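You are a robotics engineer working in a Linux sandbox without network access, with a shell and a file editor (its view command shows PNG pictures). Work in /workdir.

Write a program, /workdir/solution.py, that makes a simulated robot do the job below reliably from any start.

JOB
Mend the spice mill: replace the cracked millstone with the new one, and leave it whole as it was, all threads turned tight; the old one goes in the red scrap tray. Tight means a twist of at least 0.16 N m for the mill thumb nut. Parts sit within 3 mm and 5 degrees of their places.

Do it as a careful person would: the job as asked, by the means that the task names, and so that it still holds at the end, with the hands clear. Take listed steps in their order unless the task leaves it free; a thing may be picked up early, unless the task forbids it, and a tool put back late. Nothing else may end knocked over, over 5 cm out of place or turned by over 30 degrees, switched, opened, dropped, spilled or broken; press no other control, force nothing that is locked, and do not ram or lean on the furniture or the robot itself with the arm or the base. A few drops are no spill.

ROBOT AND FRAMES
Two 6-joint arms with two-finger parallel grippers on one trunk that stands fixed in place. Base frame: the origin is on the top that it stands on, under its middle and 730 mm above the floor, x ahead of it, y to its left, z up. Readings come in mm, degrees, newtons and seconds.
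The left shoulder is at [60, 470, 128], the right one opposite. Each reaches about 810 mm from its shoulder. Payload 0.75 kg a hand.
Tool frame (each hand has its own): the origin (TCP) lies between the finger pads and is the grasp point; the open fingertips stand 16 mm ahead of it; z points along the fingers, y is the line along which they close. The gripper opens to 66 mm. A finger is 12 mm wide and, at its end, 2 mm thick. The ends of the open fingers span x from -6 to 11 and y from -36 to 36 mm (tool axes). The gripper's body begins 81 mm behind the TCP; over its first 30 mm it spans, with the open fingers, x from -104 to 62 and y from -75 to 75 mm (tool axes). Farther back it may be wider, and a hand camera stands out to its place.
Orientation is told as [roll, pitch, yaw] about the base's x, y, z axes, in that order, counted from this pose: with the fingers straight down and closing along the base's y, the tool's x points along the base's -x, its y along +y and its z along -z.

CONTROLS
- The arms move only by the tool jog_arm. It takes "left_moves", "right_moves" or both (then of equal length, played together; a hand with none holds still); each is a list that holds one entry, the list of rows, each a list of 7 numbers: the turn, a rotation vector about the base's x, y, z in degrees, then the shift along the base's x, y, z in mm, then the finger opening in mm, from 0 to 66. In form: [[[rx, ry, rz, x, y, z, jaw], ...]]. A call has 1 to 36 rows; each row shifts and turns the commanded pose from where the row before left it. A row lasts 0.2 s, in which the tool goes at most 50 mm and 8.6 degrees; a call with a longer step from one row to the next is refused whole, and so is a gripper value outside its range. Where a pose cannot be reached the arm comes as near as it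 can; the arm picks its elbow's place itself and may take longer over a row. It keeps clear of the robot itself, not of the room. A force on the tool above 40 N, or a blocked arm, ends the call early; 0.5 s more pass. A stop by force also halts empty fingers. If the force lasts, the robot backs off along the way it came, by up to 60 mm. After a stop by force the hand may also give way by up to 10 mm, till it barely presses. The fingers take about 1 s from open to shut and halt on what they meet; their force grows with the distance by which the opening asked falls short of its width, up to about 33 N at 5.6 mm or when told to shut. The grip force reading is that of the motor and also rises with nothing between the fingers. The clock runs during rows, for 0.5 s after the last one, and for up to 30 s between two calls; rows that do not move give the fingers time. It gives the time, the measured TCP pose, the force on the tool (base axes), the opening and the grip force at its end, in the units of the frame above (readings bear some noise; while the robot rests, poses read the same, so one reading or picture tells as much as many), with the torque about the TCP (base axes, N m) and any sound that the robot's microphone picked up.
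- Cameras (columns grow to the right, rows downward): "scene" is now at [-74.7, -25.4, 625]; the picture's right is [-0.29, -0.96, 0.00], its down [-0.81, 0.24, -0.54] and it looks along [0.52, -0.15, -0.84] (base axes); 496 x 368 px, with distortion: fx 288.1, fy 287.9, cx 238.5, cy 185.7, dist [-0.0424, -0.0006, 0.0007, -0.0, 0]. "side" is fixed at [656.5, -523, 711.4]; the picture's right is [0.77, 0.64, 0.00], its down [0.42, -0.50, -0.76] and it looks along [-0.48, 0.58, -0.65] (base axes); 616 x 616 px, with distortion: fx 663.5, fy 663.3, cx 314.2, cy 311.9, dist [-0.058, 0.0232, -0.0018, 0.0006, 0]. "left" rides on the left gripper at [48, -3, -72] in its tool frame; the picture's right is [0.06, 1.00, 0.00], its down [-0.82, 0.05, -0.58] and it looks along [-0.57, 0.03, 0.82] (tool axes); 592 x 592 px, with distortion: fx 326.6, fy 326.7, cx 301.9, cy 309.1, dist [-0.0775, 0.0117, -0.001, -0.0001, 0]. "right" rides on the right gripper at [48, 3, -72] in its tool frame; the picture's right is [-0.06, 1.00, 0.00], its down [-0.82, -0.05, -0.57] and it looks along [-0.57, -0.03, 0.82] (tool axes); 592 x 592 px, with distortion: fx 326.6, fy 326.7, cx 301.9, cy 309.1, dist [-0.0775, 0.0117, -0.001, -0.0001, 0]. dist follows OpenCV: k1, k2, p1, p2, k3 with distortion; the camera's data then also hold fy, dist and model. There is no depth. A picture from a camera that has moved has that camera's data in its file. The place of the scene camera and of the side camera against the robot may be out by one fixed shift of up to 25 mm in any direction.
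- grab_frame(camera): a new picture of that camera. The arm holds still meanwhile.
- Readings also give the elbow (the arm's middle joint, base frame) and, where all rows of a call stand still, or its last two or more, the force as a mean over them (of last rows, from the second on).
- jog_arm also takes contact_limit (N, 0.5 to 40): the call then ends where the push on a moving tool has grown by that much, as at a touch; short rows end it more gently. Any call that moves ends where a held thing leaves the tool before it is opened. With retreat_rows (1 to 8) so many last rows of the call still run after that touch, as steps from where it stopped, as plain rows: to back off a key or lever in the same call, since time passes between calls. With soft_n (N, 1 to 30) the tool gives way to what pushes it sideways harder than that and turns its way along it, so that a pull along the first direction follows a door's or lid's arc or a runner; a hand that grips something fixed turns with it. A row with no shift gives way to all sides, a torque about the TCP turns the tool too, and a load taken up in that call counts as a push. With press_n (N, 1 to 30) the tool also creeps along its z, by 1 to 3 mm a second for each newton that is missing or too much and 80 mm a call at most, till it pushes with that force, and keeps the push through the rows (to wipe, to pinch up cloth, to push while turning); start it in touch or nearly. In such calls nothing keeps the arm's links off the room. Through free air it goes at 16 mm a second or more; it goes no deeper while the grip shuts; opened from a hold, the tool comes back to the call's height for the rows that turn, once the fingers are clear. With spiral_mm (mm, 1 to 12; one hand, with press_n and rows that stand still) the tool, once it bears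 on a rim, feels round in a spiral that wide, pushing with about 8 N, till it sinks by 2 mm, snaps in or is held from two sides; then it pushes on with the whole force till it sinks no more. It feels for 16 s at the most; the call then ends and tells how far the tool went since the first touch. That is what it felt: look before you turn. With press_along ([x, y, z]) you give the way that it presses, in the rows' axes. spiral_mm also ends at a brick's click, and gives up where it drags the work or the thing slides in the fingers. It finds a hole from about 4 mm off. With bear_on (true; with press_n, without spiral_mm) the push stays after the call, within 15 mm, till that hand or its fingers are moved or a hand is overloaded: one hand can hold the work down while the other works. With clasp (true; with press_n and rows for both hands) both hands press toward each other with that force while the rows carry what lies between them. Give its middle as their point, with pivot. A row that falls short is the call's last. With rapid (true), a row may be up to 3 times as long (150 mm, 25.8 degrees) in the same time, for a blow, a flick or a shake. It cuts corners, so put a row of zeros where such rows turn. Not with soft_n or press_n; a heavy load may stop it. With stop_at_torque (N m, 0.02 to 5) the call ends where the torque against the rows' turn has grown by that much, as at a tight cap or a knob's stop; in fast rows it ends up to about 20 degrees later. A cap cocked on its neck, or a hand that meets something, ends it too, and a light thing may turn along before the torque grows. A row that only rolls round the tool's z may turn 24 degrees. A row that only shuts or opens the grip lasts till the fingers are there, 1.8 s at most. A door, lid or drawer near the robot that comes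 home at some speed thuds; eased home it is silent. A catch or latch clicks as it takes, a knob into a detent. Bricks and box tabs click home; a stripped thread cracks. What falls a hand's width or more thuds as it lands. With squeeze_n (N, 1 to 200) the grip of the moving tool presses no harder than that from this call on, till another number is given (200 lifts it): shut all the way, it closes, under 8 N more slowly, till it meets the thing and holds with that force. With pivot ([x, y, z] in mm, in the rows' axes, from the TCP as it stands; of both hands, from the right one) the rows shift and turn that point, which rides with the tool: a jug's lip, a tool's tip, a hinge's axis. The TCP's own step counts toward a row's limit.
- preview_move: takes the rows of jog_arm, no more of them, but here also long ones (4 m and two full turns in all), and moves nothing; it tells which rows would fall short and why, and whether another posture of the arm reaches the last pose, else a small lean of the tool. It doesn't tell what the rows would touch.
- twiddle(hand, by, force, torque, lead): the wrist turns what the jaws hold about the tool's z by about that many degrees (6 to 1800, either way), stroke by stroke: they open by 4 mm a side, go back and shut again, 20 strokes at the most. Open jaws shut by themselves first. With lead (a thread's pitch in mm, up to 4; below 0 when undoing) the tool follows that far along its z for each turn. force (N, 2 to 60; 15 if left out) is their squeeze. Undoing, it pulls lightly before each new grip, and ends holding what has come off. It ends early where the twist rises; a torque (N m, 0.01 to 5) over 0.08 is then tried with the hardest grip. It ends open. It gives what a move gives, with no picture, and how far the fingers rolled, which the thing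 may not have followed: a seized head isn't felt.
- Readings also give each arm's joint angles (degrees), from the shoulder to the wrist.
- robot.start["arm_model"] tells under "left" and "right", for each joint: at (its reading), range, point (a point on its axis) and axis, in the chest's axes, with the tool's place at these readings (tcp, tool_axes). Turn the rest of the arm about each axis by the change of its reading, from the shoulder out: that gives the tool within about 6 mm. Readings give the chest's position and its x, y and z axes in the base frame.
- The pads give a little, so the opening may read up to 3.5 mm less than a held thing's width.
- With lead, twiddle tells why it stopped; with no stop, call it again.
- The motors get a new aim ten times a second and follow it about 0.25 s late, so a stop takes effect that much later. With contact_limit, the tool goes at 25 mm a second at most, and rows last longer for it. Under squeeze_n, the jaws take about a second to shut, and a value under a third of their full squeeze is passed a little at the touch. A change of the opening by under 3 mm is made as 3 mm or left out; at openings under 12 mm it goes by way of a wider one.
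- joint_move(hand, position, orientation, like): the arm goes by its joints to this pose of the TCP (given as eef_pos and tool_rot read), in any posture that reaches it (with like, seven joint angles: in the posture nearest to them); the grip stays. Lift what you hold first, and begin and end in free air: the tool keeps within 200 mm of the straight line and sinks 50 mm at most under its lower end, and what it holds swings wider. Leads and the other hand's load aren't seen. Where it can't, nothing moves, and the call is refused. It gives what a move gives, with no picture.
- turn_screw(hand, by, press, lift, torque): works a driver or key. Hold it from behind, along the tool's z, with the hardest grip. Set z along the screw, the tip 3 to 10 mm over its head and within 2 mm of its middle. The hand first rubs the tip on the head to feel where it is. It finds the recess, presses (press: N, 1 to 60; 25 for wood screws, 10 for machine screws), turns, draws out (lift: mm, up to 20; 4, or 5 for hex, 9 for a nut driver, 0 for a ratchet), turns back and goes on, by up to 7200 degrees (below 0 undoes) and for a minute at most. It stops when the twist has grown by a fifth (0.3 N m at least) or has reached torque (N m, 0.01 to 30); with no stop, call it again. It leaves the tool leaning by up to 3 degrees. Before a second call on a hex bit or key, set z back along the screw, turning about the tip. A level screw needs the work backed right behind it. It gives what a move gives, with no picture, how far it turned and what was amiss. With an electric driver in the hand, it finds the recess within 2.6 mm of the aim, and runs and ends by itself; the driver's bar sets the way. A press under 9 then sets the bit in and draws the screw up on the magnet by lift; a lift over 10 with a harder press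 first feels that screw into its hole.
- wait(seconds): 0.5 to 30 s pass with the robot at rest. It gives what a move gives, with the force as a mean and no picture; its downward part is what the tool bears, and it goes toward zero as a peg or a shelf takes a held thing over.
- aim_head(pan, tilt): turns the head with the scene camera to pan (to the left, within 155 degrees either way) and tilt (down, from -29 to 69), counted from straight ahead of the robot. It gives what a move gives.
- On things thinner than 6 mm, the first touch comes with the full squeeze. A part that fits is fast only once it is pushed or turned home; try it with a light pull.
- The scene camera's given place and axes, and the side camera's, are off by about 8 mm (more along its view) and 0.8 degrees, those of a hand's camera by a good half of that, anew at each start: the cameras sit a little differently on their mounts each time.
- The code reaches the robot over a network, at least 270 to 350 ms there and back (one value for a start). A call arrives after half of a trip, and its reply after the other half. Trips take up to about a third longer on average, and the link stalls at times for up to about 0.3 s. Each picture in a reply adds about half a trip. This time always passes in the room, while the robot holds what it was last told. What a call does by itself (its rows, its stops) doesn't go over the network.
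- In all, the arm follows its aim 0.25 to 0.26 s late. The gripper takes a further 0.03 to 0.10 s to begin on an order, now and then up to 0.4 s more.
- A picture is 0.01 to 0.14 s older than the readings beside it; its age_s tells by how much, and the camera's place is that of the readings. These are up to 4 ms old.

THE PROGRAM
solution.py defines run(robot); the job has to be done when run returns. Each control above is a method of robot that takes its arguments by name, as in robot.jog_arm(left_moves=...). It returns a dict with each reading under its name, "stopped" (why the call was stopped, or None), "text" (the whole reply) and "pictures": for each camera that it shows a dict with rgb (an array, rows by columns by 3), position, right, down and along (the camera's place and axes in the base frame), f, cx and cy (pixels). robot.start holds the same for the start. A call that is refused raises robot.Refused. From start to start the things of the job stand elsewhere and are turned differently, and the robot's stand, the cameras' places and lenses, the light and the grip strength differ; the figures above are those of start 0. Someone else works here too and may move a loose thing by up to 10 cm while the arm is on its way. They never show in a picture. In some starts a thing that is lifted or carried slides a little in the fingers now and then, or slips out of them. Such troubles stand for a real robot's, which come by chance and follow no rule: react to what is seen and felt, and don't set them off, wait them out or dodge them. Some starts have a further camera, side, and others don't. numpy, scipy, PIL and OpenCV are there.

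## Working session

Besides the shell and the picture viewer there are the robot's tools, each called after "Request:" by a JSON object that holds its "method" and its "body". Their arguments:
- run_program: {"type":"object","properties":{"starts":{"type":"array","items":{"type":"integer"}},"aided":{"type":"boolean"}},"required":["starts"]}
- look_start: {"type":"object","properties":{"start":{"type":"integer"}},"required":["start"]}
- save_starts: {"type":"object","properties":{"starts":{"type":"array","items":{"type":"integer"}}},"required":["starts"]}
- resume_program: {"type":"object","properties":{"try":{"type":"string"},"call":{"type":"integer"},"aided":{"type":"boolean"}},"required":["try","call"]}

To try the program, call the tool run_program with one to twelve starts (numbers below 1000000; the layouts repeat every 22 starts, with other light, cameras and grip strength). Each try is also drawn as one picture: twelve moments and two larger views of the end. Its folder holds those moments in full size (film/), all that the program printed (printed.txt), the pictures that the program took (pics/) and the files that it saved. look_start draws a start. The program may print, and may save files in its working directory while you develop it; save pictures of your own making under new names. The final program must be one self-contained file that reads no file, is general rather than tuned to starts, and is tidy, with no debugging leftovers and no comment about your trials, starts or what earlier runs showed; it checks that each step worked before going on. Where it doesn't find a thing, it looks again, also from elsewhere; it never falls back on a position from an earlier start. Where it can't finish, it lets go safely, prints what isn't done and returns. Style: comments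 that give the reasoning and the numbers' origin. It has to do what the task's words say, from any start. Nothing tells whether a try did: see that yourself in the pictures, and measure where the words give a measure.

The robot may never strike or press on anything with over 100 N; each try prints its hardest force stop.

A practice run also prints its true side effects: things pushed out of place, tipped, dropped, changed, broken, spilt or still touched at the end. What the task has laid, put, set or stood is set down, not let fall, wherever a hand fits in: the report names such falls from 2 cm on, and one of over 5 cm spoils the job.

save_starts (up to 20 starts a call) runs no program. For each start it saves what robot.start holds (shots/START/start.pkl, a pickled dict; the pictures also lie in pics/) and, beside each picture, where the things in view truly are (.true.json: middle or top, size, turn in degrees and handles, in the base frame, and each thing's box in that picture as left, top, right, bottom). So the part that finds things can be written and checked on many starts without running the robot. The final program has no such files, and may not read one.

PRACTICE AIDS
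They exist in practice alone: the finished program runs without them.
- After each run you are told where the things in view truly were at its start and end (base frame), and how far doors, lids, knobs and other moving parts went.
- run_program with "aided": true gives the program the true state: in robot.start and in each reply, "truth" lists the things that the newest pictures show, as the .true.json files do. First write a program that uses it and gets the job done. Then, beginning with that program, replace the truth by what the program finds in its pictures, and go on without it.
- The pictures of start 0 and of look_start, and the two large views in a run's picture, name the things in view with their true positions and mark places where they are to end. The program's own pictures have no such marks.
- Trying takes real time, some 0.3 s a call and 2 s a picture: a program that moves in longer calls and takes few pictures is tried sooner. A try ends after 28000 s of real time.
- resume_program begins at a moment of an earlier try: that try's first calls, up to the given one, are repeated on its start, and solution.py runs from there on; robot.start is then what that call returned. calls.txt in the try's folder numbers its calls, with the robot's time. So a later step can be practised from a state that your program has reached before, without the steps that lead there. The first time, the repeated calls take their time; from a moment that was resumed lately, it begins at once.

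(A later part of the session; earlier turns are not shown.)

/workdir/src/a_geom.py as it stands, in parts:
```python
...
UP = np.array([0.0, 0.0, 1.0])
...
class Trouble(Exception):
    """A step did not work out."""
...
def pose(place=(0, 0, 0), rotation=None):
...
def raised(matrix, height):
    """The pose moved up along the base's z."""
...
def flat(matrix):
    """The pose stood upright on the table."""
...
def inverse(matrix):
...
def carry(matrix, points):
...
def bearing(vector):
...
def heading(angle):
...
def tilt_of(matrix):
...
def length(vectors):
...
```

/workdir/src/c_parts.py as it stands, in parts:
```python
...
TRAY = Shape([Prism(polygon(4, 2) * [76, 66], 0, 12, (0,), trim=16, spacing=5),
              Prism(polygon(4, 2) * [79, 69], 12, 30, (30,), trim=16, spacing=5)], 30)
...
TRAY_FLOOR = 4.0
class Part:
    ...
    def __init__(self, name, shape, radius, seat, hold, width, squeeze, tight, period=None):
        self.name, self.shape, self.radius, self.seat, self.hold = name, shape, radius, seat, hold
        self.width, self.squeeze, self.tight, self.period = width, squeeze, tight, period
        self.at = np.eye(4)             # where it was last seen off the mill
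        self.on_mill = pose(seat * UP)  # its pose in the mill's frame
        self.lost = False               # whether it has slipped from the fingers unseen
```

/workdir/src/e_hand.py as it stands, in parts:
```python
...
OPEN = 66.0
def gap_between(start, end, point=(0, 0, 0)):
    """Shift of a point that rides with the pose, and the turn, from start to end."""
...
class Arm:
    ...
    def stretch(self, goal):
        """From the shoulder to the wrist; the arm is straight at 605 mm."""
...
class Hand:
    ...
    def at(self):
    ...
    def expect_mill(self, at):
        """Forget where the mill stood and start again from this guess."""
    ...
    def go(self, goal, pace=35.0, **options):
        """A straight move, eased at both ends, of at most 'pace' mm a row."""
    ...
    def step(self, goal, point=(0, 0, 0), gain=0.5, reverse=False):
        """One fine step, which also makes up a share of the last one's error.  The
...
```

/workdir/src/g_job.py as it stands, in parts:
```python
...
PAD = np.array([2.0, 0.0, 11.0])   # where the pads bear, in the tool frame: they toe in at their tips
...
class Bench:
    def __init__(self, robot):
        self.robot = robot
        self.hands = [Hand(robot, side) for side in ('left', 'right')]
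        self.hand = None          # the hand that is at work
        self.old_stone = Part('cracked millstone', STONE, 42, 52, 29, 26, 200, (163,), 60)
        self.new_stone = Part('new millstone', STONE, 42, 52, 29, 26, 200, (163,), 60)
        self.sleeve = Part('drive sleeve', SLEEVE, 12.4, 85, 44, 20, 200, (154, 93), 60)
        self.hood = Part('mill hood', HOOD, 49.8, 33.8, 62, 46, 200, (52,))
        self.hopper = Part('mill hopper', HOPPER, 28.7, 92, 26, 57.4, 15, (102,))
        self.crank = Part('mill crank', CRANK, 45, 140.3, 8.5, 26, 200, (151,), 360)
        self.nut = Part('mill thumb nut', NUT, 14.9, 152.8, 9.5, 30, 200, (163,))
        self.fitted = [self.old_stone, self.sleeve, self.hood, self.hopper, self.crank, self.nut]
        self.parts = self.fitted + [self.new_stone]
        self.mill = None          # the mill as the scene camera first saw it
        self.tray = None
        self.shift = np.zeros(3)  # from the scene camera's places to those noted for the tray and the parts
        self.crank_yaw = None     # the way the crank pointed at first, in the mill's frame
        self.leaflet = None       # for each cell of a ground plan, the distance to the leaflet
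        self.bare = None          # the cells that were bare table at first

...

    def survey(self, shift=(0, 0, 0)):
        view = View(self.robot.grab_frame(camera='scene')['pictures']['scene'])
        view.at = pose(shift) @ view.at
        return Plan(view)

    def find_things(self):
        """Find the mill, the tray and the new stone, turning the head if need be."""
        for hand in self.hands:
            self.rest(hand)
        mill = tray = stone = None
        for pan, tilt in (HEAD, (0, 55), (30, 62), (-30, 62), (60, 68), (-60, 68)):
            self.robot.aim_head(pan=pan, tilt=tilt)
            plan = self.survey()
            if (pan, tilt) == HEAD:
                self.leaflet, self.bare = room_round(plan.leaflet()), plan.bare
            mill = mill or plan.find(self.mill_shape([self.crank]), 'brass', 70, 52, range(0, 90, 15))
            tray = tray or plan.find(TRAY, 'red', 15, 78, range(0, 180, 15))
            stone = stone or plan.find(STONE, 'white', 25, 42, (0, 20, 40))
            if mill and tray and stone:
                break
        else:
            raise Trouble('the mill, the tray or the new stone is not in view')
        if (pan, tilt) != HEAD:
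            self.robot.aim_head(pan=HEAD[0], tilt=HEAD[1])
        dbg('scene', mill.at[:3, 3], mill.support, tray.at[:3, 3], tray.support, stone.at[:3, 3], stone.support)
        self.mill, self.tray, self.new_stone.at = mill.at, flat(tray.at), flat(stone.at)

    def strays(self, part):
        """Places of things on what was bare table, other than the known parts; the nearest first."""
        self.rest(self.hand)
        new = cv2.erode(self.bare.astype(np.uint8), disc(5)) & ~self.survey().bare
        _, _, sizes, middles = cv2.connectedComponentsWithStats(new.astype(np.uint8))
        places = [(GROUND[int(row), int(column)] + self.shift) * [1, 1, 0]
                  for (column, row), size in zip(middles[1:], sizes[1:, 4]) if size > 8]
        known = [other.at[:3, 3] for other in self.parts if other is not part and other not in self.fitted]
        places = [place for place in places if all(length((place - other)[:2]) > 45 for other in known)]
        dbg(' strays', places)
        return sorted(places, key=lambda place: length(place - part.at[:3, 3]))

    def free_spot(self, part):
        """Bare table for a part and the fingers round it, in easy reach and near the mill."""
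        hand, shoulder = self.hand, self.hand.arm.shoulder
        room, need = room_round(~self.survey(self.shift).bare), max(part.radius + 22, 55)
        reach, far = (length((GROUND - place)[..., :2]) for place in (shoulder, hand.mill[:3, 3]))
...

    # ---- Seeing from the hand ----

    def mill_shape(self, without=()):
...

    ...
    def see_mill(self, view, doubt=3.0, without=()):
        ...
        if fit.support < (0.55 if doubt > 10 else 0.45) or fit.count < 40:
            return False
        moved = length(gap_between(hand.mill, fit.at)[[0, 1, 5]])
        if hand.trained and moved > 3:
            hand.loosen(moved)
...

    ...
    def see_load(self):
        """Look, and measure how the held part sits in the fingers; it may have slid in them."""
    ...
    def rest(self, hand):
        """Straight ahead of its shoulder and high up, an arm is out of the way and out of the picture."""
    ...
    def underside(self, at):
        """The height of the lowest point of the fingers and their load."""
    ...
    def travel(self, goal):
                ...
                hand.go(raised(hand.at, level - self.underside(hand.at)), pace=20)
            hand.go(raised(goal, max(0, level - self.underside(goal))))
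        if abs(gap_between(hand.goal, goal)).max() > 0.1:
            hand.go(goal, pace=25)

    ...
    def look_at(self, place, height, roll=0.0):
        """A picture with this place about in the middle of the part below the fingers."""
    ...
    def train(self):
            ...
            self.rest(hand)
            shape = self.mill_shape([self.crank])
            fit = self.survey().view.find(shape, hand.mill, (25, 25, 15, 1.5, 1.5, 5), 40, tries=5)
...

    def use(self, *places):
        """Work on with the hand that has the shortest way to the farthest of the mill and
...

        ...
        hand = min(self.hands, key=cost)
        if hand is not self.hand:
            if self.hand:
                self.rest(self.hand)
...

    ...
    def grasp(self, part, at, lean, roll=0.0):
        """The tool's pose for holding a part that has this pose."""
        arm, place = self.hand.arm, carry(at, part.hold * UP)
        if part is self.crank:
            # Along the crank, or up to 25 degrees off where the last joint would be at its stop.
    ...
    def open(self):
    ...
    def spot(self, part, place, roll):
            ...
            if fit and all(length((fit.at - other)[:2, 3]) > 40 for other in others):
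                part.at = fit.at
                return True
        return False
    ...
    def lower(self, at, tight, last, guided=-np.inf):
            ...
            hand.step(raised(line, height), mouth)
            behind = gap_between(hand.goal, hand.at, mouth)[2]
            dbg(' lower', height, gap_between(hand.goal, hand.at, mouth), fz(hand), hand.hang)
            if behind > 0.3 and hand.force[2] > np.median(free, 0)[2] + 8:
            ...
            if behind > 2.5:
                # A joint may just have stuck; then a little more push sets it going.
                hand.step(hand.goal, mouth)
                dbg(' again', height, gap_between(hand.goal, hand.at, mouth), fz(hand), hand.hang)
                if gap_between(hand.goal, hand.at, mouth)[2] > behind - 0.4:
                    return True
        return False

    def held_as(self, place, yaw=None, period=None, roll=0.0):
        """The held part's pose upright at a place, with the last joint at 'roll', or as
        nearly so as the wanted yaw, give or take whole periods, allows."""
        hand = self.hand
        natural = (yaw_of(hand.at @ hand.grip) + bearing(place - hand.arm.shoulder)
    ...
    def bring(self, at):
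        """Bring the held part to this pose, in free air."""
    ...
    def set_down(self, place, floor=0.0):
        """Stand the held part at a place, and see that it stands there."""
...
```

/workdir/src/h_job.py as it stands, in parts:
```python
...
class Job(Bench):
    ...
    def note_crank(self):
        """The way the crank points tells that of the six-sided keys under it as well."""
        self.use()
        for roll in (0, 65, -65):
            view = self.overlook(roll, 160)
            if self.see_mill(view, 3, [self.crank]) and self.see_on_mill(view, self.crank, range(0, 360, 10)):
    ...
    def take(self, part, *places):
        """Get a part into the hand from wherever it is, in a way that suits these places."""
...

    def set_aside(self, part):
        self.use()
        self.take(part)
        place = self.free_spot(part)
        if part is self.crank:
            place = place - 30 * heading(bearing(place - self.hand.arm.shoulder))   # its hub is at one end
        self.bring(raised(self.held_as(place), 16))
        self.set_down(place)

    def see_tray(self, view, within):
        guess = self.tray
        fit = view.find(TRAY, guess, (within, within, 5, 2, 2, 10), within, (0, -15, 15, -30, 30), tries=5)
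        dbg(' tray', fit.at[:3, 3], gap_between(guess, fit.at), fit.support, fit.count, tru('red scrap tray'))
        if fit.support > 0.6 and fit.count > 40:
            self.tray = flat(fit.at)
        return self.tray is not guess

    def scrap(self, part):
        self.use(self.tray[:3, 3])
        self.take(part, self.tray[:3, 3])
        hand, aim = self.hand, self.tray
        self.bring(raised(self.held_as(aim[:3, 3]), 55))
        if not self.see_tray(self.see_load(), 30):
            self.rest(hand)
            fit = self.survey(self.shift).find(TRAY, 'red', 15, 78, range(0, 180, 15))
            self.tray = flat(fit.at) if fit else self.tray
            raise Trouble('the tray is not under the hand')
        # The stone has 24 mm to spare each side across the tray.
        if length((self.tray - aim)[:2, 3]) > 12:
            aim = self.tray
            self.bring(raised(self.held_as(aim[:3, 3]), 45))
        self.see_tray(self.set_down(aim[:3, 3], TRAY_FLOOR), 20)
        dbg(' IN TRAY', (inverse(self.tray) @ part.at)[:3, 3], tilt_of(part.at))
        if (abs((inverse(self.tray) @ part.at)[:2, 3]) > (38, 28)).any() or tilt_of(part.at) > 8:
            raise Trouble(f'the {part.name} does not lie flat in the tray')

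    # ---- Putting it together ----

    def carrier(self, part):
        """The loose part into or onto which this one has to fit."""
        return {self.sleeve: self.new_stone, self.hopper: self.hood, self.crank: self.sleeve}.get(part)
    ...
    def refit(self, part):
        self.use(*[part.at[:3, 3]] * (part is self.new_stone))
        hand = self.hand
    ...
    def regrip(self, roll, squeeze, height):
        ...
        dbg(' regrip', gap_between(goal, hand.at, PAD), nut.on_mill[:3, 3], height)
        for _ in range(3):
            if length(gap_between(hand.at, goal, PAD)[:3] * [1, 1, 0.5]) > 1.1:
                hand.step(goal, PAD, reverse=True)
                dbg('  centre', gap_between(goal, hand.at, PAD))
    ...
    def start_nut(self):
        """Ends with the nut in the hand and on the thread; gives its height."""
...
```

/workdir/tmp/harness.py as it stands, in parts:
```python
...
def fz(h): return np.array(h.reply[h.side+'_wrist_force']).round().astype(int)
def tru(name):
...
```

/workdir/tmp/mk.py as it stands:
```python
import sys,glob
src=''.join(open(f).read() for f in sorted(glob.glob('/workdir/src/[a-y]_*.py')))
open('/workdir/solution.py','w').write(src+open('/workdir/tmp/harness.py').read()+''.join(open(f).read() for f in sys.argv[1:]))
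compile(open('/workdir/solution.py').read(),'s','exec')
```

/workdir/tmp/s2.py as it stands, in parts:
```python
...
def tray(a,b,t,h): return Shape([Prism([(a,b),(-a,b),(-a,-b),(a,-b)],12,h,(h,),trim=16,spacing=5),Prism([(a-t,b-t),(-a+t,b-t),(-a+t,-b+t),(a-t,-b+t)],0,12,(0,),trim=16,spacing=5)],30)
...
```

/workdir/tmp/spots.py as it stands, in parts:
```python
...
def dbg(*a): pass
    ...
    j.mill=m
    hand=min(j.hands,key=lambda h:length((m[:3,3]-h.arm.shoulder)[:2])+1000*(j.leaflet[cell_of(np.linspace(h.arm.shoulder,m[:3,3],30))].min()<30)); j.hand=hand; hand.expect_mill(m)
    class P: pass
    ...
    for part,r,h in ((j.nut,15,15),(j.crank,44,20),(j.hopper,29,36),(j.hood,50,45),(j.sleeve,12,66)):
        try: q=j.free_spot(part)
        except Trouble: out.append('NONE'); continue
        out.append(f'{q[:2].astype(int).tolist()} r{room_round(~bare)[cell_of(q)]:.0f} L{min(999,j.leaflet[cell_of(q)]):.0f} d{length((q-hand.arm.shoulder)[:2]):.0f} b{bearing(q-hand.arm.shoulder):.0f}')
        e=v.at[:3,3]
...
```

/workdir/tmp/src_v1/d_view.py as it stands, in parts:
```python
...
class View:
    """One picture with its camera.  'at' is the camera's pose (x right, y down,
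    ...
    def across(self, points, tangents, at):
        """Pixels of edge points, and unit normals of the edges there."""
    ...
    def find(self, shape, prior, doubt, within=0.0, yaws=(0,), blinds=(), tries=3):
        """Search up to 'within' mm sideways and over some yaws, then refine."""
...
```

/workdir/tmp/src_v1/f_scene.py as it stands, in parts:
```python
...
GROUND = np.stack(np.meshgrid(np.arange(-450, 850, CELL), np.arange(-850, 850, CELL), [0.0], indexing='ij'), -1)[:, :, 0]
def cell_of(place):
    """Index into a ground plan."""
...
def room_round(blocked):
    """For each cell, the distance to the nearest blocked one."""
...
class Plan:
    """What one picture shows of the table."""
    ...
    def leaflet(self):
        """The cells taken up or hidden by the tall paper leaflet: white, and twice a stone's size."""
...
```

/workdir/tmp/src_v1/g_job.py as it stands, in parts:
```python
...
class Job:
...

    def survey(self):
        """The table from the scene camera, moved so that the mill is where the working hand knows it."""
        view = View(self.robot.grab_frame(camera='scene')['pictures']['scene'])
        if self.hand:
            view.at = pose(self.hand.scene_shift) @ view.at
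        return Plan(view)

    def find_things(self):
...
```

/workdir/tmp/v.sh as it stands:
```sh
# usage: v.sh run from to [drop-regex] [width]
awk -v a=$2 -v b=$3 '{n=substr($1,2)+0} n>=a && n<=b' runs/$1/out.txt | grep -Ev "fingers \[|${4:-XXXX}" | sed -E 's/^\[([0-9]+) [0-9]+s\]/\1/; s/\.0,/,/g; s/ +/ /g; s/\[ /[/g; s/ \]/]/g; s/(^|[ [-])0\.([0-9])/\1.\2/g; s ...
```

```bash
cd /workdir && sh tmp/v.sh 019_start3 18 88 "rise|part " 130 | head -60
```

```text
22 approach [-.3 -.1 -1.9 .7 0 0]
23 mill [-.1 -.1 -.2 .1 .1 -.1] .76 612 T[170,-5,82,70,0]
29 close nut [-.4 0 -.1 .1 -.3 0] 29.1 32.1
30 break .08 28.2 [2 -9 1] T[170,-5,161,96,0]
34 mill [-.4 -.2 .1 0 .1 -.1] .73 597 T[170,-5,82,70,0]
34 regrip [.1 1.7 -.4 0 -.5 .6] [-.2 .6 152.7] 153.81
35 centre [.8 2.5 .4 0 -.5 .2]
36 centre [1.3 1.9 1.4 0 -.6 .2]
37 centre [.3 .9 1.6 .1 0 .2]
38 close nut [-.1 -.4 .9 -.1 .2 -.2] 29.4 15.2
39 stroke .03 [-2 7 0] T[170,-5,162,-85,0]
42 mill [-.1 0 0 .1 0 0] .76 598 T[170,-5,82,70,0]
42 regrip [1.1 -.4 .2 .3 .5 .9] [-.1 .5 153.7] 154.81
43 centre [-.3 -3 -.1 -.4 .2 .3]
44 centre [-.2 -.9 -3.9 .1 .2 .2]
45 centre [-.8 2.7 -1.9 .4 .2 -.1]
46 close nut [-3.1 2.7 -1.6 .5 0 -.5] 28.8 12.2
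47 stroke .02 [1 8 0] T[175,-2,163,-157,0]
50 mill [5.3 3 .1 0 .1 3.7] .73 589 T[175,-2,82,74,0]
50 regrip [-5.8 -.9 -1.2 .1 -.1 .1] [0 .4 154.8] 155.82
51 centre [-3.4 -.1 -1.2 .1 -.3 -.1]
52 centre [-.9 -.4 .7 -.2 0 -.1]
53 close nut [-.3 -.2 1.4 -.3 -.1 -.1] 29.4 12.2
54 stroke .04 [0 4 0] T[175,-2,164,131,0]
57 mill [.2 -.1 -.1 0 0 0] .75 607 T[175,-2,82,74,0]
57 regrip [.4 -1.3 3.1 -.6 0 .5] [-.2 .4 155.9] 156.83
58 centre [-.9 -.6 1.5 -.4 -.1 0]
59 centre [-.9 .4 -.2 -.2 -.1 0]
60 close nut [-1.8 .9 -.2 0 .1 -.1] 29.1 15.7
61 stroke .05 [1 -4 0] T[175,-2,165,53,0]
64 mill [-.1 .2 .3 0 0 0] .74 598 T[175,-2,82,74,0]
64 regrip [-.7 1.8 0 0 .3 .8] [.1 0 157.6] 157.83
65 centre [-1.7 -.4 -2 -.1 -.1 .1]
66 centre [.1 -.2 -1.4 0 -.1 .1]
67 close nut [.6 -1.3 -.8 0 -.1 0] 29.4 12.2
68 stroke .07 [-2 3 0] T[175,-2,166,-19,0]
71 mill [-.2 -.1 .1 0 0 0] .72 605 T[175,-2,82,74,0]
71 regrip [1.3 -.9 -2.8 .2 .3 .7] [-.1 .4 158] 158.84
72 centre [-.1 -.5 -4 .3 0 .5]
73 centre [-.5 -.2 -3.5 .3 0 .3]
74 centre [-.7 .4 -1.5 .1 0 -.2]
75 close nut [-.7 .1 -.9 0 -.1 -.2] 29.1 15.5
76 stroke .04 [2 -5 0] T[175,-2,167,-97,0]
79 mill [.1 0 -.2 0 0 0] .74 611 T[175,-2,82,74,0]
79 regrip [-.3 -1.1 1.5 -.4 -.4 .8] [0 .1 158.8] 159.85
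80 centre [-.6 0 2.5 -.3 -.3 .3]
81 centre [-.3 -.3 3.2 -.5 -.1 -.2]
82 centre [.1 -.6 3.4 -.6 -.1 -.2]
83 close nut [.4 -.9 3.3 -.8 -.1 -.1] 28.8 15.6
84 stroke -.01 [0 -2 0] T[175,-1,169,-137,1]
86 pull 3.68 -2.2 [0 1 -3]
```

```bash
cd /workdir && cp -r src tmp/src_v2 && python3 - <<'E'
def sub(s,a,b,n=1):
    assert s.count(a)>=1,a
    return s.replace(a,b) if n==0 else s.replace(a,b,n)
s=open('src/g_job.py').read()
a=s.index("    def free_spot(self, part):"); b=s.index("    # ---- Seeing from the hand ----")
s=s[:a]+'''    def free_spot(self, part, hands):
        """One of these hands, and for it a place with bare table for the part and the fingers
        round it, in easy reach and near the mill.  The place is as the scene camera has it."""
        plan, mill = self.survey(), self.hand.mill[:3, 3] - self.shift
        room, need = room_round(~plan.bare), max(part.radius + 22, 58)
        # The gripper's body needs 130 mm from tall things: the leaflet, the mill, the robot's post.
        spots = GROUND[(room > need - 15) & (length(GROUND) > 140) & (length(GROUND - mill) < 600)]
        cells, best = cell_of(spots), (np.inf, None, None)
        for hand in hands if len(spots) else ():
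            shoulder = hand.arm.shoulder * [1, 1, 0]
            reach, arm, way = length(spots - shoulder), *(np.linspace(end, spots, 12) for end in (shoulder, mill))
            tall = np.minimum(self.leaflet[cell_of(arm)].min(0), self.leaflet[cell_of(way[4:])].min(0))
            lacks = [(30, need - room[cells]), (10, 130 - tall), (20, 145 - length(arm - mill).min(0)),
                     (10, 230 - length(way - shoulder).min(0)), (3, 110 - self.inland[cells]), (10, reach - 480)]
            cost = (length(spots - mill) + abs(reach - 350) + 2 * self.effort(hand) + 80 * (hand is not self.hand)
                    + sum(weight * np.maximum(0, lack) for weight, lack in lacks))
            # The waist stops at 175 degrees, so places right behind the shoulder are out.
            cost[(reach < 200) | (reach > 560) | (spots[:, 0] < shoulder[0] - 0.8 * reach)] = np.inf
            if cost.min() < best[0]:
                best = cost.min(), hand, spots[cost.argmin()]
        if not best[1]:
            raise Trouble('there is no free place on the table')
        dbg(' spot', best[1].side, best[2], room[cell_of(best[2])], best[0])
        return best[1:]

'''+s[b:]
s=sub(s,"self.leaflet, self.bare = room_round(plan.leaflet()), plan.bare","self.leaflet, self.inland, self.bare = room_round(plan.leaflet()), room_round(plan.top == 0), plan.bare")
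s=sub(s,"        self.bare = None  ","        self.inland = None        # and that to the table's edge\n        self.bare = None  ")
s=sub(s,'''    def survey(self, shift=(0, 0, 0)):
        view = View(self.robot.grab_frame(camera='scene')['pictures']['scene'])
        view.at = pose(shift) @ view.at
        return Plan(view)
''','''    def survey(self):
        """The table as the head sees it, with the arms out of the picture unless they hold a part."""
        for hand in self.hands:
            if not hand.load:
                self.rest(hand)
        return Plan(View(self.robot.grab_frame(camera='scene')['pictures']['scene']))
''')
s=sub(s,'''        for hand in self.hands:
            self.rest(hand)
        mill = tray''','''        mill = tray''')
s=sub(s,'''        self.rest(self.hand)
        new = cv2''','''        new = cv2''')
s=sub(s,'''            self.rest(hand)
            shape = self.mill_shape([self.crank])''','''            shape = self.mill_shape([self.crank])''')
a=s.index("    def use(self, *places):"); b=s.index("        if hand is not self.hand:\n")
s=s[:a]+'''    def effort(self, hand, *places):
        """A hand's way to the farthest of the mill and these places; far more if the leaflet stands in it."""
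        ways = [np.linspace(hand.arm.shoulder, place, 30) for place in (self.mill[:3, 3], *places)]
        return max(length((way[-1] - way[0])[:2]) + 1000 * (self.leaflet[cell_of(way)].min() < 30) for way in ways)

    def nearest(self, *places):
        return min(self.hands, key=lambda hand: self.effort(hand, *places))

    def use(self, hand):
        """Work on with this hand; the other one goes to rest."""
        if self.hand and self.hand.load:
            return
'''+s[b:]
s=sub(s,'''            hand.go(raised(goal, max(0, level - self.underside(goal))))
''','''            over = raised(goal, max(0, level - self.underside(goal)))
            # At the end of its reach the arm has to begin the way down a little early.
            while hand.arm.stretch(over) > max(580, hand.arm.stretch(goal)):
                over = pose(-10 * heading(bearing(end - hand.arm.shoulder))) @ over
            hand.go(over)
''')
s=sub(s,'''        arm, place = self.hand.arm, carry(at, part.hold * UP)
''','''        # Fingers that lean far dip one corner of their tips, so they go a little higher.
        arm, place = self.hand.arm, carry(at, (part.hold + max(0, lean - 25) / 8) * UP)
''')
a=s.index("            behind = gap_between(hand.goal, hand.at, mouth)[2]\n            dbg(' lower'"); b=s.index("        return False\n\n    def held_as")
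s=s[:a]+'''            # A joint may just have stuck; then a little more push sets it going.
            for push in range(5):
                behind = gap_between(hand.goal, hand.at, mouth)[2]
                dbg(' again' if push else ' lower', height, gap_between(hand.goal, hand.at, mouth), fz(hand), hand.hang)
                if behind > 0.3 and hand.force[2] > np.median(free, 0)[2] + 8 or push == 4:
                    return True
                if behind < 2.5:
                    break
                hand.step(hand.goal, mouth)
            free.append(hand.force)
'''+s[b:]
s=sub(s,'''        part.at = fit.at
        return view''','''        part.at, part.hand = fit.at, hand
        return view''')
open('src/g_job.py','w').write(s)

s=open('src/c_parts.py').read()
s=sub(s,"        self.lost = False ","        self.hand = None                # the hand that has set it aside\n        self.lost = False ")
open('src/c_parts.py','w').write(s)

s=open('src/h_job.py').read()
s=sub(s,'''        self.use()
        for roll in''','''        self.use(self.nearest())
        for roll in''')
a=s.index("    def set_aside(self, part):"); b=s.index("    # ---- Putting it together ----")
s=s[:a]+'''    def set_aside(self, part):
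        # The nut and the crank need fingers that point straight down, which only the nearer arm can do.
        free = part in self.fitted and part not in (self.nut, self.crank) and not self.hand.load
        hand, place = self.free_spot(part, self.hands if free else [self.hand])
        self.use(hand)
        place = place + self.shift
        self.take(part, place)
        if part is self.crank:
            place = place - 30 * heading(bearing(place - hand.arm.shoulder))   # its hub is at one end
        self.bring(raised(self.held_as(place), 16))
        self.set_down(place)

    def see_tray(self, view, within):
        fit = view.find(TRAY, self.tray, (within, within, 5, 2, 2, 10), within, (0, -15, 15, -30, 30), tries=5)
        dbg(' tray', fit.at[:3, 3], gap_between(self.tray, fit.at), fit.support, fit.count, tru('red scrap tray'))
        # A held stone leaves some 30 of the tray's 200 edge points in sight.
        if fit.support > 0.7 and fit.count > 15:
            self.tray = flat(fit.at)
        return fit.support > 0.7 or fit.count <= 15

    def find_tray(self):
        """Look at the tray from above; if it has been moved, search wider and from other sides."""
        if not self.hand.load:
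            self.hand.jaw = OPEN
        for within, roll in ((30, 0), (120, 0), (120, 70), (120, -70)):
            view, before = self.look_at(self.tray[:3, 3] + 15 * UP, 160, roll), self.tray
            if self.see_tray(self.see_load() if self.hand.load else view, within) and self.tray is not before:
                return
        raise Trouble('the tray is not in view')

    def place_in_tray(self):
        """The tray's middle, or at the end of the arm's reach its near end.
        The stone has 34 mm to spare each way along the tray and 24 mm across."""
        back = carry(inverse(self.tray), self.hand.arm.shoulder * [1, 1, 0])
        return carry(self.tray, np.clip(back * max(0, 1 - 680 / length(back)), (-22, -12, 0), (22, 12, 0)))

    def scrap(self, part):
        self.use(self.nearest(self.tray[:3, 3]))
        self.find_tray()
        aim = self.place_in_tray()
        self.take(part, aim)
        self.bring(raised(self.held_as(aim), 50))
        if not self.see_tray(self.see_load(), 10) or length(self.place_in_tray() - aim) > 12:
            raise Trouble('the tray has moved')
        self.see_tray(self.set_down(aim, TRAY_FLOOR), 20)
        dbg(' IN TRAY', (inverse(self.tray) @ part.at)[:3, 3], tilt_of(part.at))
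        if (abs((inverse(self.tray) @ part.at)[:2, 3]) > (40, 30)).any() or tilt_of(part.at) > 8:
            raise Trouble(f'the {part.name} does not lie flat in the tray')

'''+s[b:]
s=sub(s,"self.use(*[part.at[:3, 3]] * (part is self.new_stone))","self.use(part.hand or self.nearest(part.at[:3, 3]))")
s=sub(s,'''        self.use()
        hand, nut = self.hand, self.nut
        height = self.start_nut()''','''        self.use(self.nut.hand)
        hand, nut = self.hand, self.nut
        height = self.start_nut()''')
s=sub(s,'''        for _ in range(3):
            if length(gap_between(hand.at, goal, PAD)[:3] * [1, 1, 0.5]) > 1.1:
''','''        for tolerance in (1.1, 1.1, 1.3, 1.8, 2.2, 2.6):
            if length(gap_between(hand.at, goal, PAD)[:3] * [1, 1, 0.5]) > tolerance:
''')
open('src/h_job.py','w').write(s)

s=open('tmp/spots.py').read()
s=s.replace("hand.expect_mill(m)","hand.expect_mill(m); j.inland=room_round(plan.top==0)")
s=s.replace("try: q=j.free_spot(part)","try: hand,q=j.free_spot(part,[hand] if part in (j.nut,j.crank) else j.hands); j.hand=hand; hand.expect_mill(m)")
s=s.replace("out.append(f'{q","out.append(f'{hand.side[0]}{q")
open('tmp/spots.py','w').write(s)
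E
python3 tmp/mk.py && python3 tmp/names.py; python3 tmp/spots.py
```

```text
undefined set()
attrs set()
unused {'on_level'}
0 r r[35, -140] r61 L248 d331 b94 | r[230, -215] r69 L442 d306 b56 | r[-40, -135] r60 L202 d350 b107 | r[-110, -220] r74 L273 d302 b124 | r[245, -330] r60 L526 d232 b37
1 l l[250, 195] r66 L135 d334 b-55 | l[30, 140] r80 L344 d332 b-95 | l[-15, 240] r58 L406 d242 b-108 | l[310, 365] r73 L154 d271 b-23 | l[390, 495] r59 L251 d331 b4
2 r l[65, 125] r60 L161 d345 b-89 | l[15, 195] r68 L131 d279 b-99 | r[185, -125] r60 L275 d367 b70 | r[45, -135] r65 L135 d335 b93 | r[270, -190] r55 L360 d350 b53
3 r l[25, 140] r60 L154 d332 b-96 | l[-25, 220] r69 L128 d264 b-109 | r[230, -130] r60 L330 d380 b63 | r[-35, -200] r75 L142 d286 b109 | r[225, -230] r58 L351 d291 b55
4 r l[60, 130] r72 L324 d340 b-90 | l[235, 140] r69 L154 d373 b-62 | l[290, 245] r58 L131 d322 b-44 | l[5, 205] r73 L396 d271 b-102 | r[200, -135] r60 L126 d363 b67
5 r r[30, -140] r60 L279 d331 b95 | r[-55, -140] r70 L252 d349 b109 | r[20, -220] r60 L347 d253 b99 | r[-125, -240] r72 L340 d295 b129 | r[255, -345] r57 L578 d231 b33
6 l r[10, -140] r59 L347 d334 b99 | r[260, -340] r68 L168 d239 b33 | l[95, 110] r58 L295 d362 b-84 | l[-5, 140] r74 L400 d337 b-101 | l[255, 95] r59 L132 d423 b-63
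7 l r[70, -135] r60 L130 d335 b88 | r[250, -205] r68 L323 d326 b54 | r[235, -315] r60 L339 d233 b42 | r[-80, -290] r73 L113 d228 b128 | l[210, 295] r60 L274 d231 b-49
8 l r[55, -130] r62 L286 d340 b91 | r[20, -215] r71 L335 d258 b99 | l[90, 120] r58 L316 d351 b-85 | l[205, 125] r74 L205 d374 b-67 | l[305, 215] r60 L136 d354 b-46
9 l r[205, -205] r61 L136 d302 b61 | r[230, -290] r67 L140 d248 b47 | l[130, 105] r81 L286 d372 b-79 | l[240, 155] r72 L197 d363 b-60 | l[45, 135] r59 L373 d335 b-93
10 l r[260, -185] r60 L137 d348 b55 | r[295, -270] r68 L131 d309 b40 | l[90, 110] r56 L239 d361 b-85 | l[255, 330] r74 L234 d240 b-36 | l[5, 140] r59 L330 d335 b-99
11 l l[-15, 140] r60 L238 d338 b-103 | l[-95, 165] r68 L208 d342 b-117 | r[155, -130] r60 L318 d353 b74 | r[185, -240] r72 L328 d262 b62 | l[-25, 250] r60 L318 d236 b-111
12 l r[110, -120] r58 L195 d354 b82 | r[45, -175] r67 L130 d295 b93 | r[300, -180] r60 L386 d376 b50 | r[270, -355] r72 L386 d239 b29 | l[80, 115] r60 L150 d356 b-87
13 r r[255, -200] r60 L335 d333 b54 | r[245, -30] r67 L189 d477 b67 | r[-5, -140] r64 L224 d336 b101 | r[200, -285] r74 L388 d232 b53 | r[-95, -155] r61 L265 d351 b116
14 r l[20, 140] r63 L283 d332 b-97 | l[0, 225] r68 L303 d252 b-104 | r[245, -115] r60 L137 d400 b62 | r[285, -225] r74 L135 d333 b47 | r[-25, -140] r60 L400 d341 b104
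15 l r[240, -180] r60 L320 d342 b58 | r[255, -270] r70 L321 d280 b46 | l[-15, 140] r59 L127 d338 b-103 | l[-65, 240] r73 L135 d262 b-118 | l[265, 95] r60 L398 d427 b-61
16 l r[220, -145] r61 L310 d362 b64 | r[250, -230] r68 L357 d306 b52 | l[15, 140] r60 L164 d333 b-98 | l[-10, 250] r72 L129 d231 b-108 | l[245, 330] r60 L400 d232 b-37
17 l r[230, -155] r60 L161 d358 b62 | r[280, -235] r69 L131 d322 b47 | l[90, 120] r62 L239 d351 b-85 | l[-5, 165] r73 L334 d312 b-102 | l[225, 120] r60 L104 d387 b-65
18 l r[20, -140] r71 L165 d332 b97 | r[-30, -210] r67 L128 d275 b109 | r[250, -225] r58 L411 d310 b52 | r[250, -340] r70 L433 d230 b34 | l[230, 40] r60 L341 d463 b-68
19 r l[45, 160] r63 L130 d310 b-93 | l[-5, 230] r67 L131 d249 b-105 | r[125, -90] r65 L261 d386 b80 | r[225, -155] r72 L369 d356 b62 | r[250, -45] r61 L355 d466 b66
```

View /workdir/tmp/m.png

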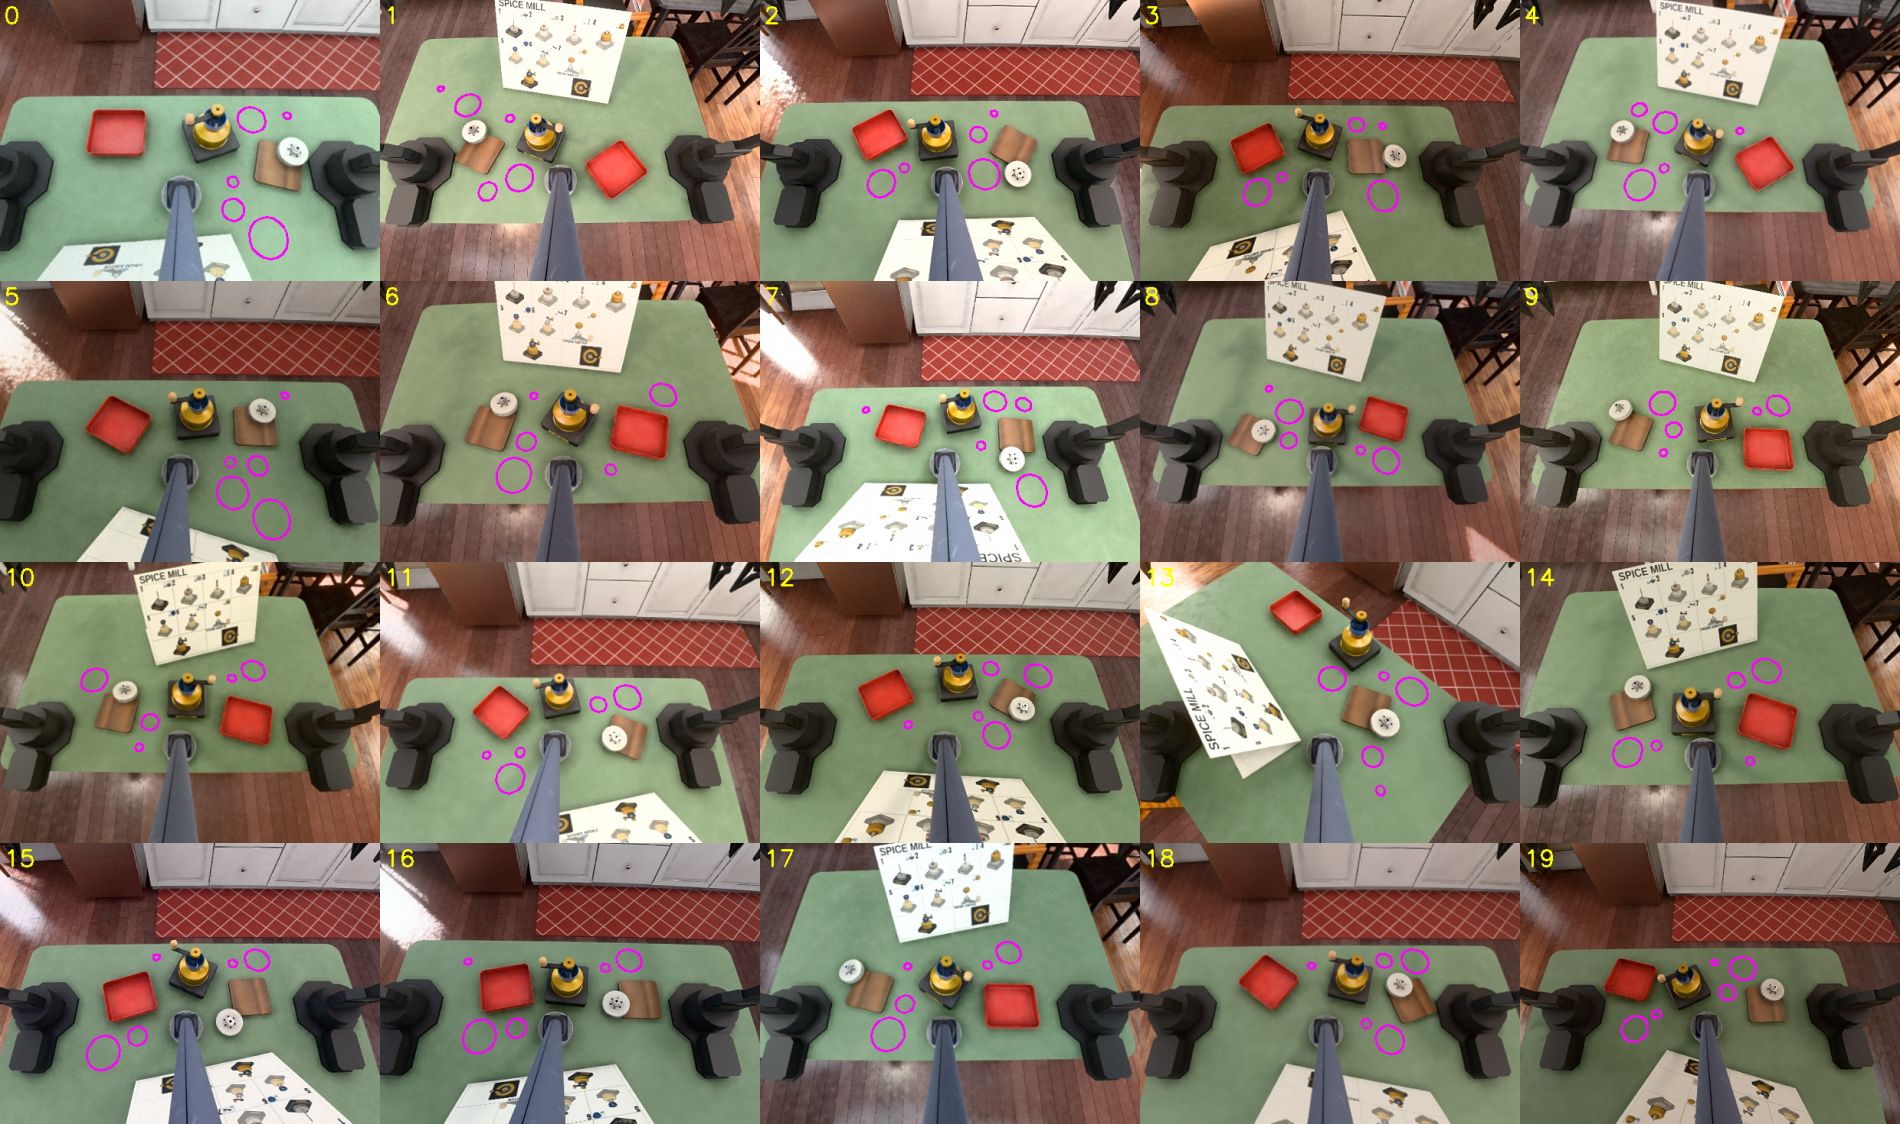

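```bash
cd /workdir && python3 - <<'E'
s=open('src/g_job.py').read()
a="""            lacks = [(30, need - room[cells]), (10, 130 - tall), (20, 145 - length(arm - mill).min(0)),
                     (10, 230 - length(way - shoulder).min(0)), (3, 110 - self.inland[cells]), (10, reach - 480)]
"""
b="""            lacks = [(30, need - room[cells]), (3, 110 - self.inland[cells]), (10, reach - 480), (10, 130 - tall),
                     (20, 145 - length(arm - mill).min(0)), (8, 125 - length(way).min(0)),
                     (10, 230 - length(way - shoulder).min(0))]
"""
assert a in s
open('src/g_job.py','w').write(s.replace(a,b))
E
python3 tmp/spots.py | cut -c1-200; python3 tmp/mk.py
```

```text
0 r r[35, -140] r61 L248 d331 b94 | r[230, -215] r69 L442 d306 b56 | r[-40, -145] r60 L212 d340 b107 | r[-110, -230] r74 L283 d294 b125 | r[245, -330] r60 L526 d232 b37
1 l l[250, 195] r66 L135 d334 b-55 | l[30, 140] r80 L344 d332 b-95 | l[-15, 240] r58 L406 d242 b-108 | l[310, 365] r73 L154 d271 b-23 | l[390, 495] r59 L251 d331 b4
2 r l[65, 125] r60 L161 d345 b-89 | l[15, 195] r68 L131 d279 b-99 | r[185, -125] r60 L275 d367 b70 | r[45, -135] r65 L135 d335 b93 | r[270, -190] r55 L360 d350 b53
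3 r l[25, 145] r58 L155 d327 b-96 | l[-25, 220] r69 L128 d264 b-109 | r[230, -130] r60 L330 d380 b63 | r[230, -255] r72 L370 d274 b52 | r[-20, -210] r60 L157 d272 b107
4 r l[60, 130] r72 L324 d340 b-90 | l[235, 140] r69 L154 d373 b-62 | l[290, 245] r58 L131 d322 b-44 | l[5, 205] r73 L396 d271 b-102 | r[200, -135] r60 L126 d363 b67
5 l r[30, -140] r60 L279 d331 b95 | r[-50, -175] r70 L288 d315 b111 | r[-130, -250] r60 L350 d291 b131 | l[5, 245] r73 L129 d232 b-104 | l[260, 105] r55 L364 d416 b-61
6 l r[10, -145] r58 L346 d329 b99 | r[260, -340] r68 L168 d239 b33 | l[95, 110] r58 L295 d362 b-84 | l[295, 290] r73 L140 d296 b-37 | l[255, 95] r59 L132 d423 b-63
7 l r[70, -135] r60 L130 d335 b88 | r[250, -205] r68 L323 d326 b54 | r[235, -315] r60 L339 d233 b42 | r[-80, -290] r73 L113 d228 b128 | l[210, 295] r60 L274 d231 b-49
8 l r[60, -135] r59 L280 d335 b90 | r[20, -215] r69 L335 d258 b99 | l[90, 120] r58 L316 d351 b-85 | l[205, 125] r74 L205 d374 b-67 | l[305, 215] r60 L136 d354 b-46
9 l r[205, -205] r61 L136 d302 b61 | r[230, -290] r67 L140 d248 b47 | l[130, 105] r81 L286 d372 b-79 | l[240, 155] r72 L197 d363 b-60 | l[275, 50] r58 L132 d472 b-63
10 l r[260, -185] r60 L137 d348 b55 | r[295, -270] r68 L131 d309 b40 | l[90, 110] r56 L239 d361 b-85 | l[255, 330] r74 L234 d240 b-36 | l[5, 150] r58 L332 d325 b-100
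11 l l[-35, 190] r60 L264 d296 b-109 | l[-105, 245] r69 L283 d279 b-126 | r[155, -130] r60 L318 d353 b74 | r[185, -240] r72 L328 d262 b62 | l[5, 140] r46 L254 d335 b-99
12 l r[110, -120] r58 L195 d354 b82 | r[45, -175] r67 L130 d295 b93 | r[300, -180] r60 L386 d376 b50 | r[270, -355] r72 L386 d239 b29 | l[80, 115] r60 L150 d356 b-87
13 r r[255, -200] r60 L335 d333 b54 | r[245, -30] r67 L189 d477 b67 | r[-5, -140] r64 L224 d336 b101 | r[200, -285] r74 L388 d232 b53 | r[-95, -155] r61 L265 d351 b116
14 r l[40, 155] r58 L260 d316 b-94 | l[0, 235] r69 L305 d243 b-104 | r[245, -115] r60 L137 d400 b62 | r[285, -225] r74 L135 d333 b47 | r[355, -345] r58 L154 d320 b23
15 l r[240, -180] r60 L320 d342 b58 | r[255, -270] r70 L321 d280 b46 | l[265, 95] r60 L398 d427 b-61 | l[-45, 240] r73 L147 d253 b-115 | l[260, 190] r58 L412 d344 b-54
16 l r[220, -145] r61 L310 d362 b64 | r[250, -230] r68 L357 d306 b52 | l[15, 155] r58 L161 d318 b-98 | l[255, 340] r74 L412 d234 b-34 | l[-5, 250] r58 L134 d229 b-106
17 l r[230, -155] r60 L161 d358 b62 | r[280, -235] r69 L131 d322 b47 | l[90, 120] r62 L239 d351 b-85 | l[-5, 165] r73 L334 d312 b-102 | l[225, 120] r60 L104 d387 b-65
18 l r[20, -140] r71 L165 d332 b97 | r[-30, -210] r67 L128 d275 b109 | r[250, -225] r58 L411 d310 b52 | r[250, -340] r70 L433 d230 b34 | l[230, 40] r60 L341 d463 b-68
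19 r l[45, 160] r63 L130 d310 b-93 | l[-5, 230] r67 L131 d249 b-105 | r[125, -90] r65 L261 d386 b80 | r[225, -155] r72 L369 d356 b62 | r[250, -45] r61 L355 d466 b66
```

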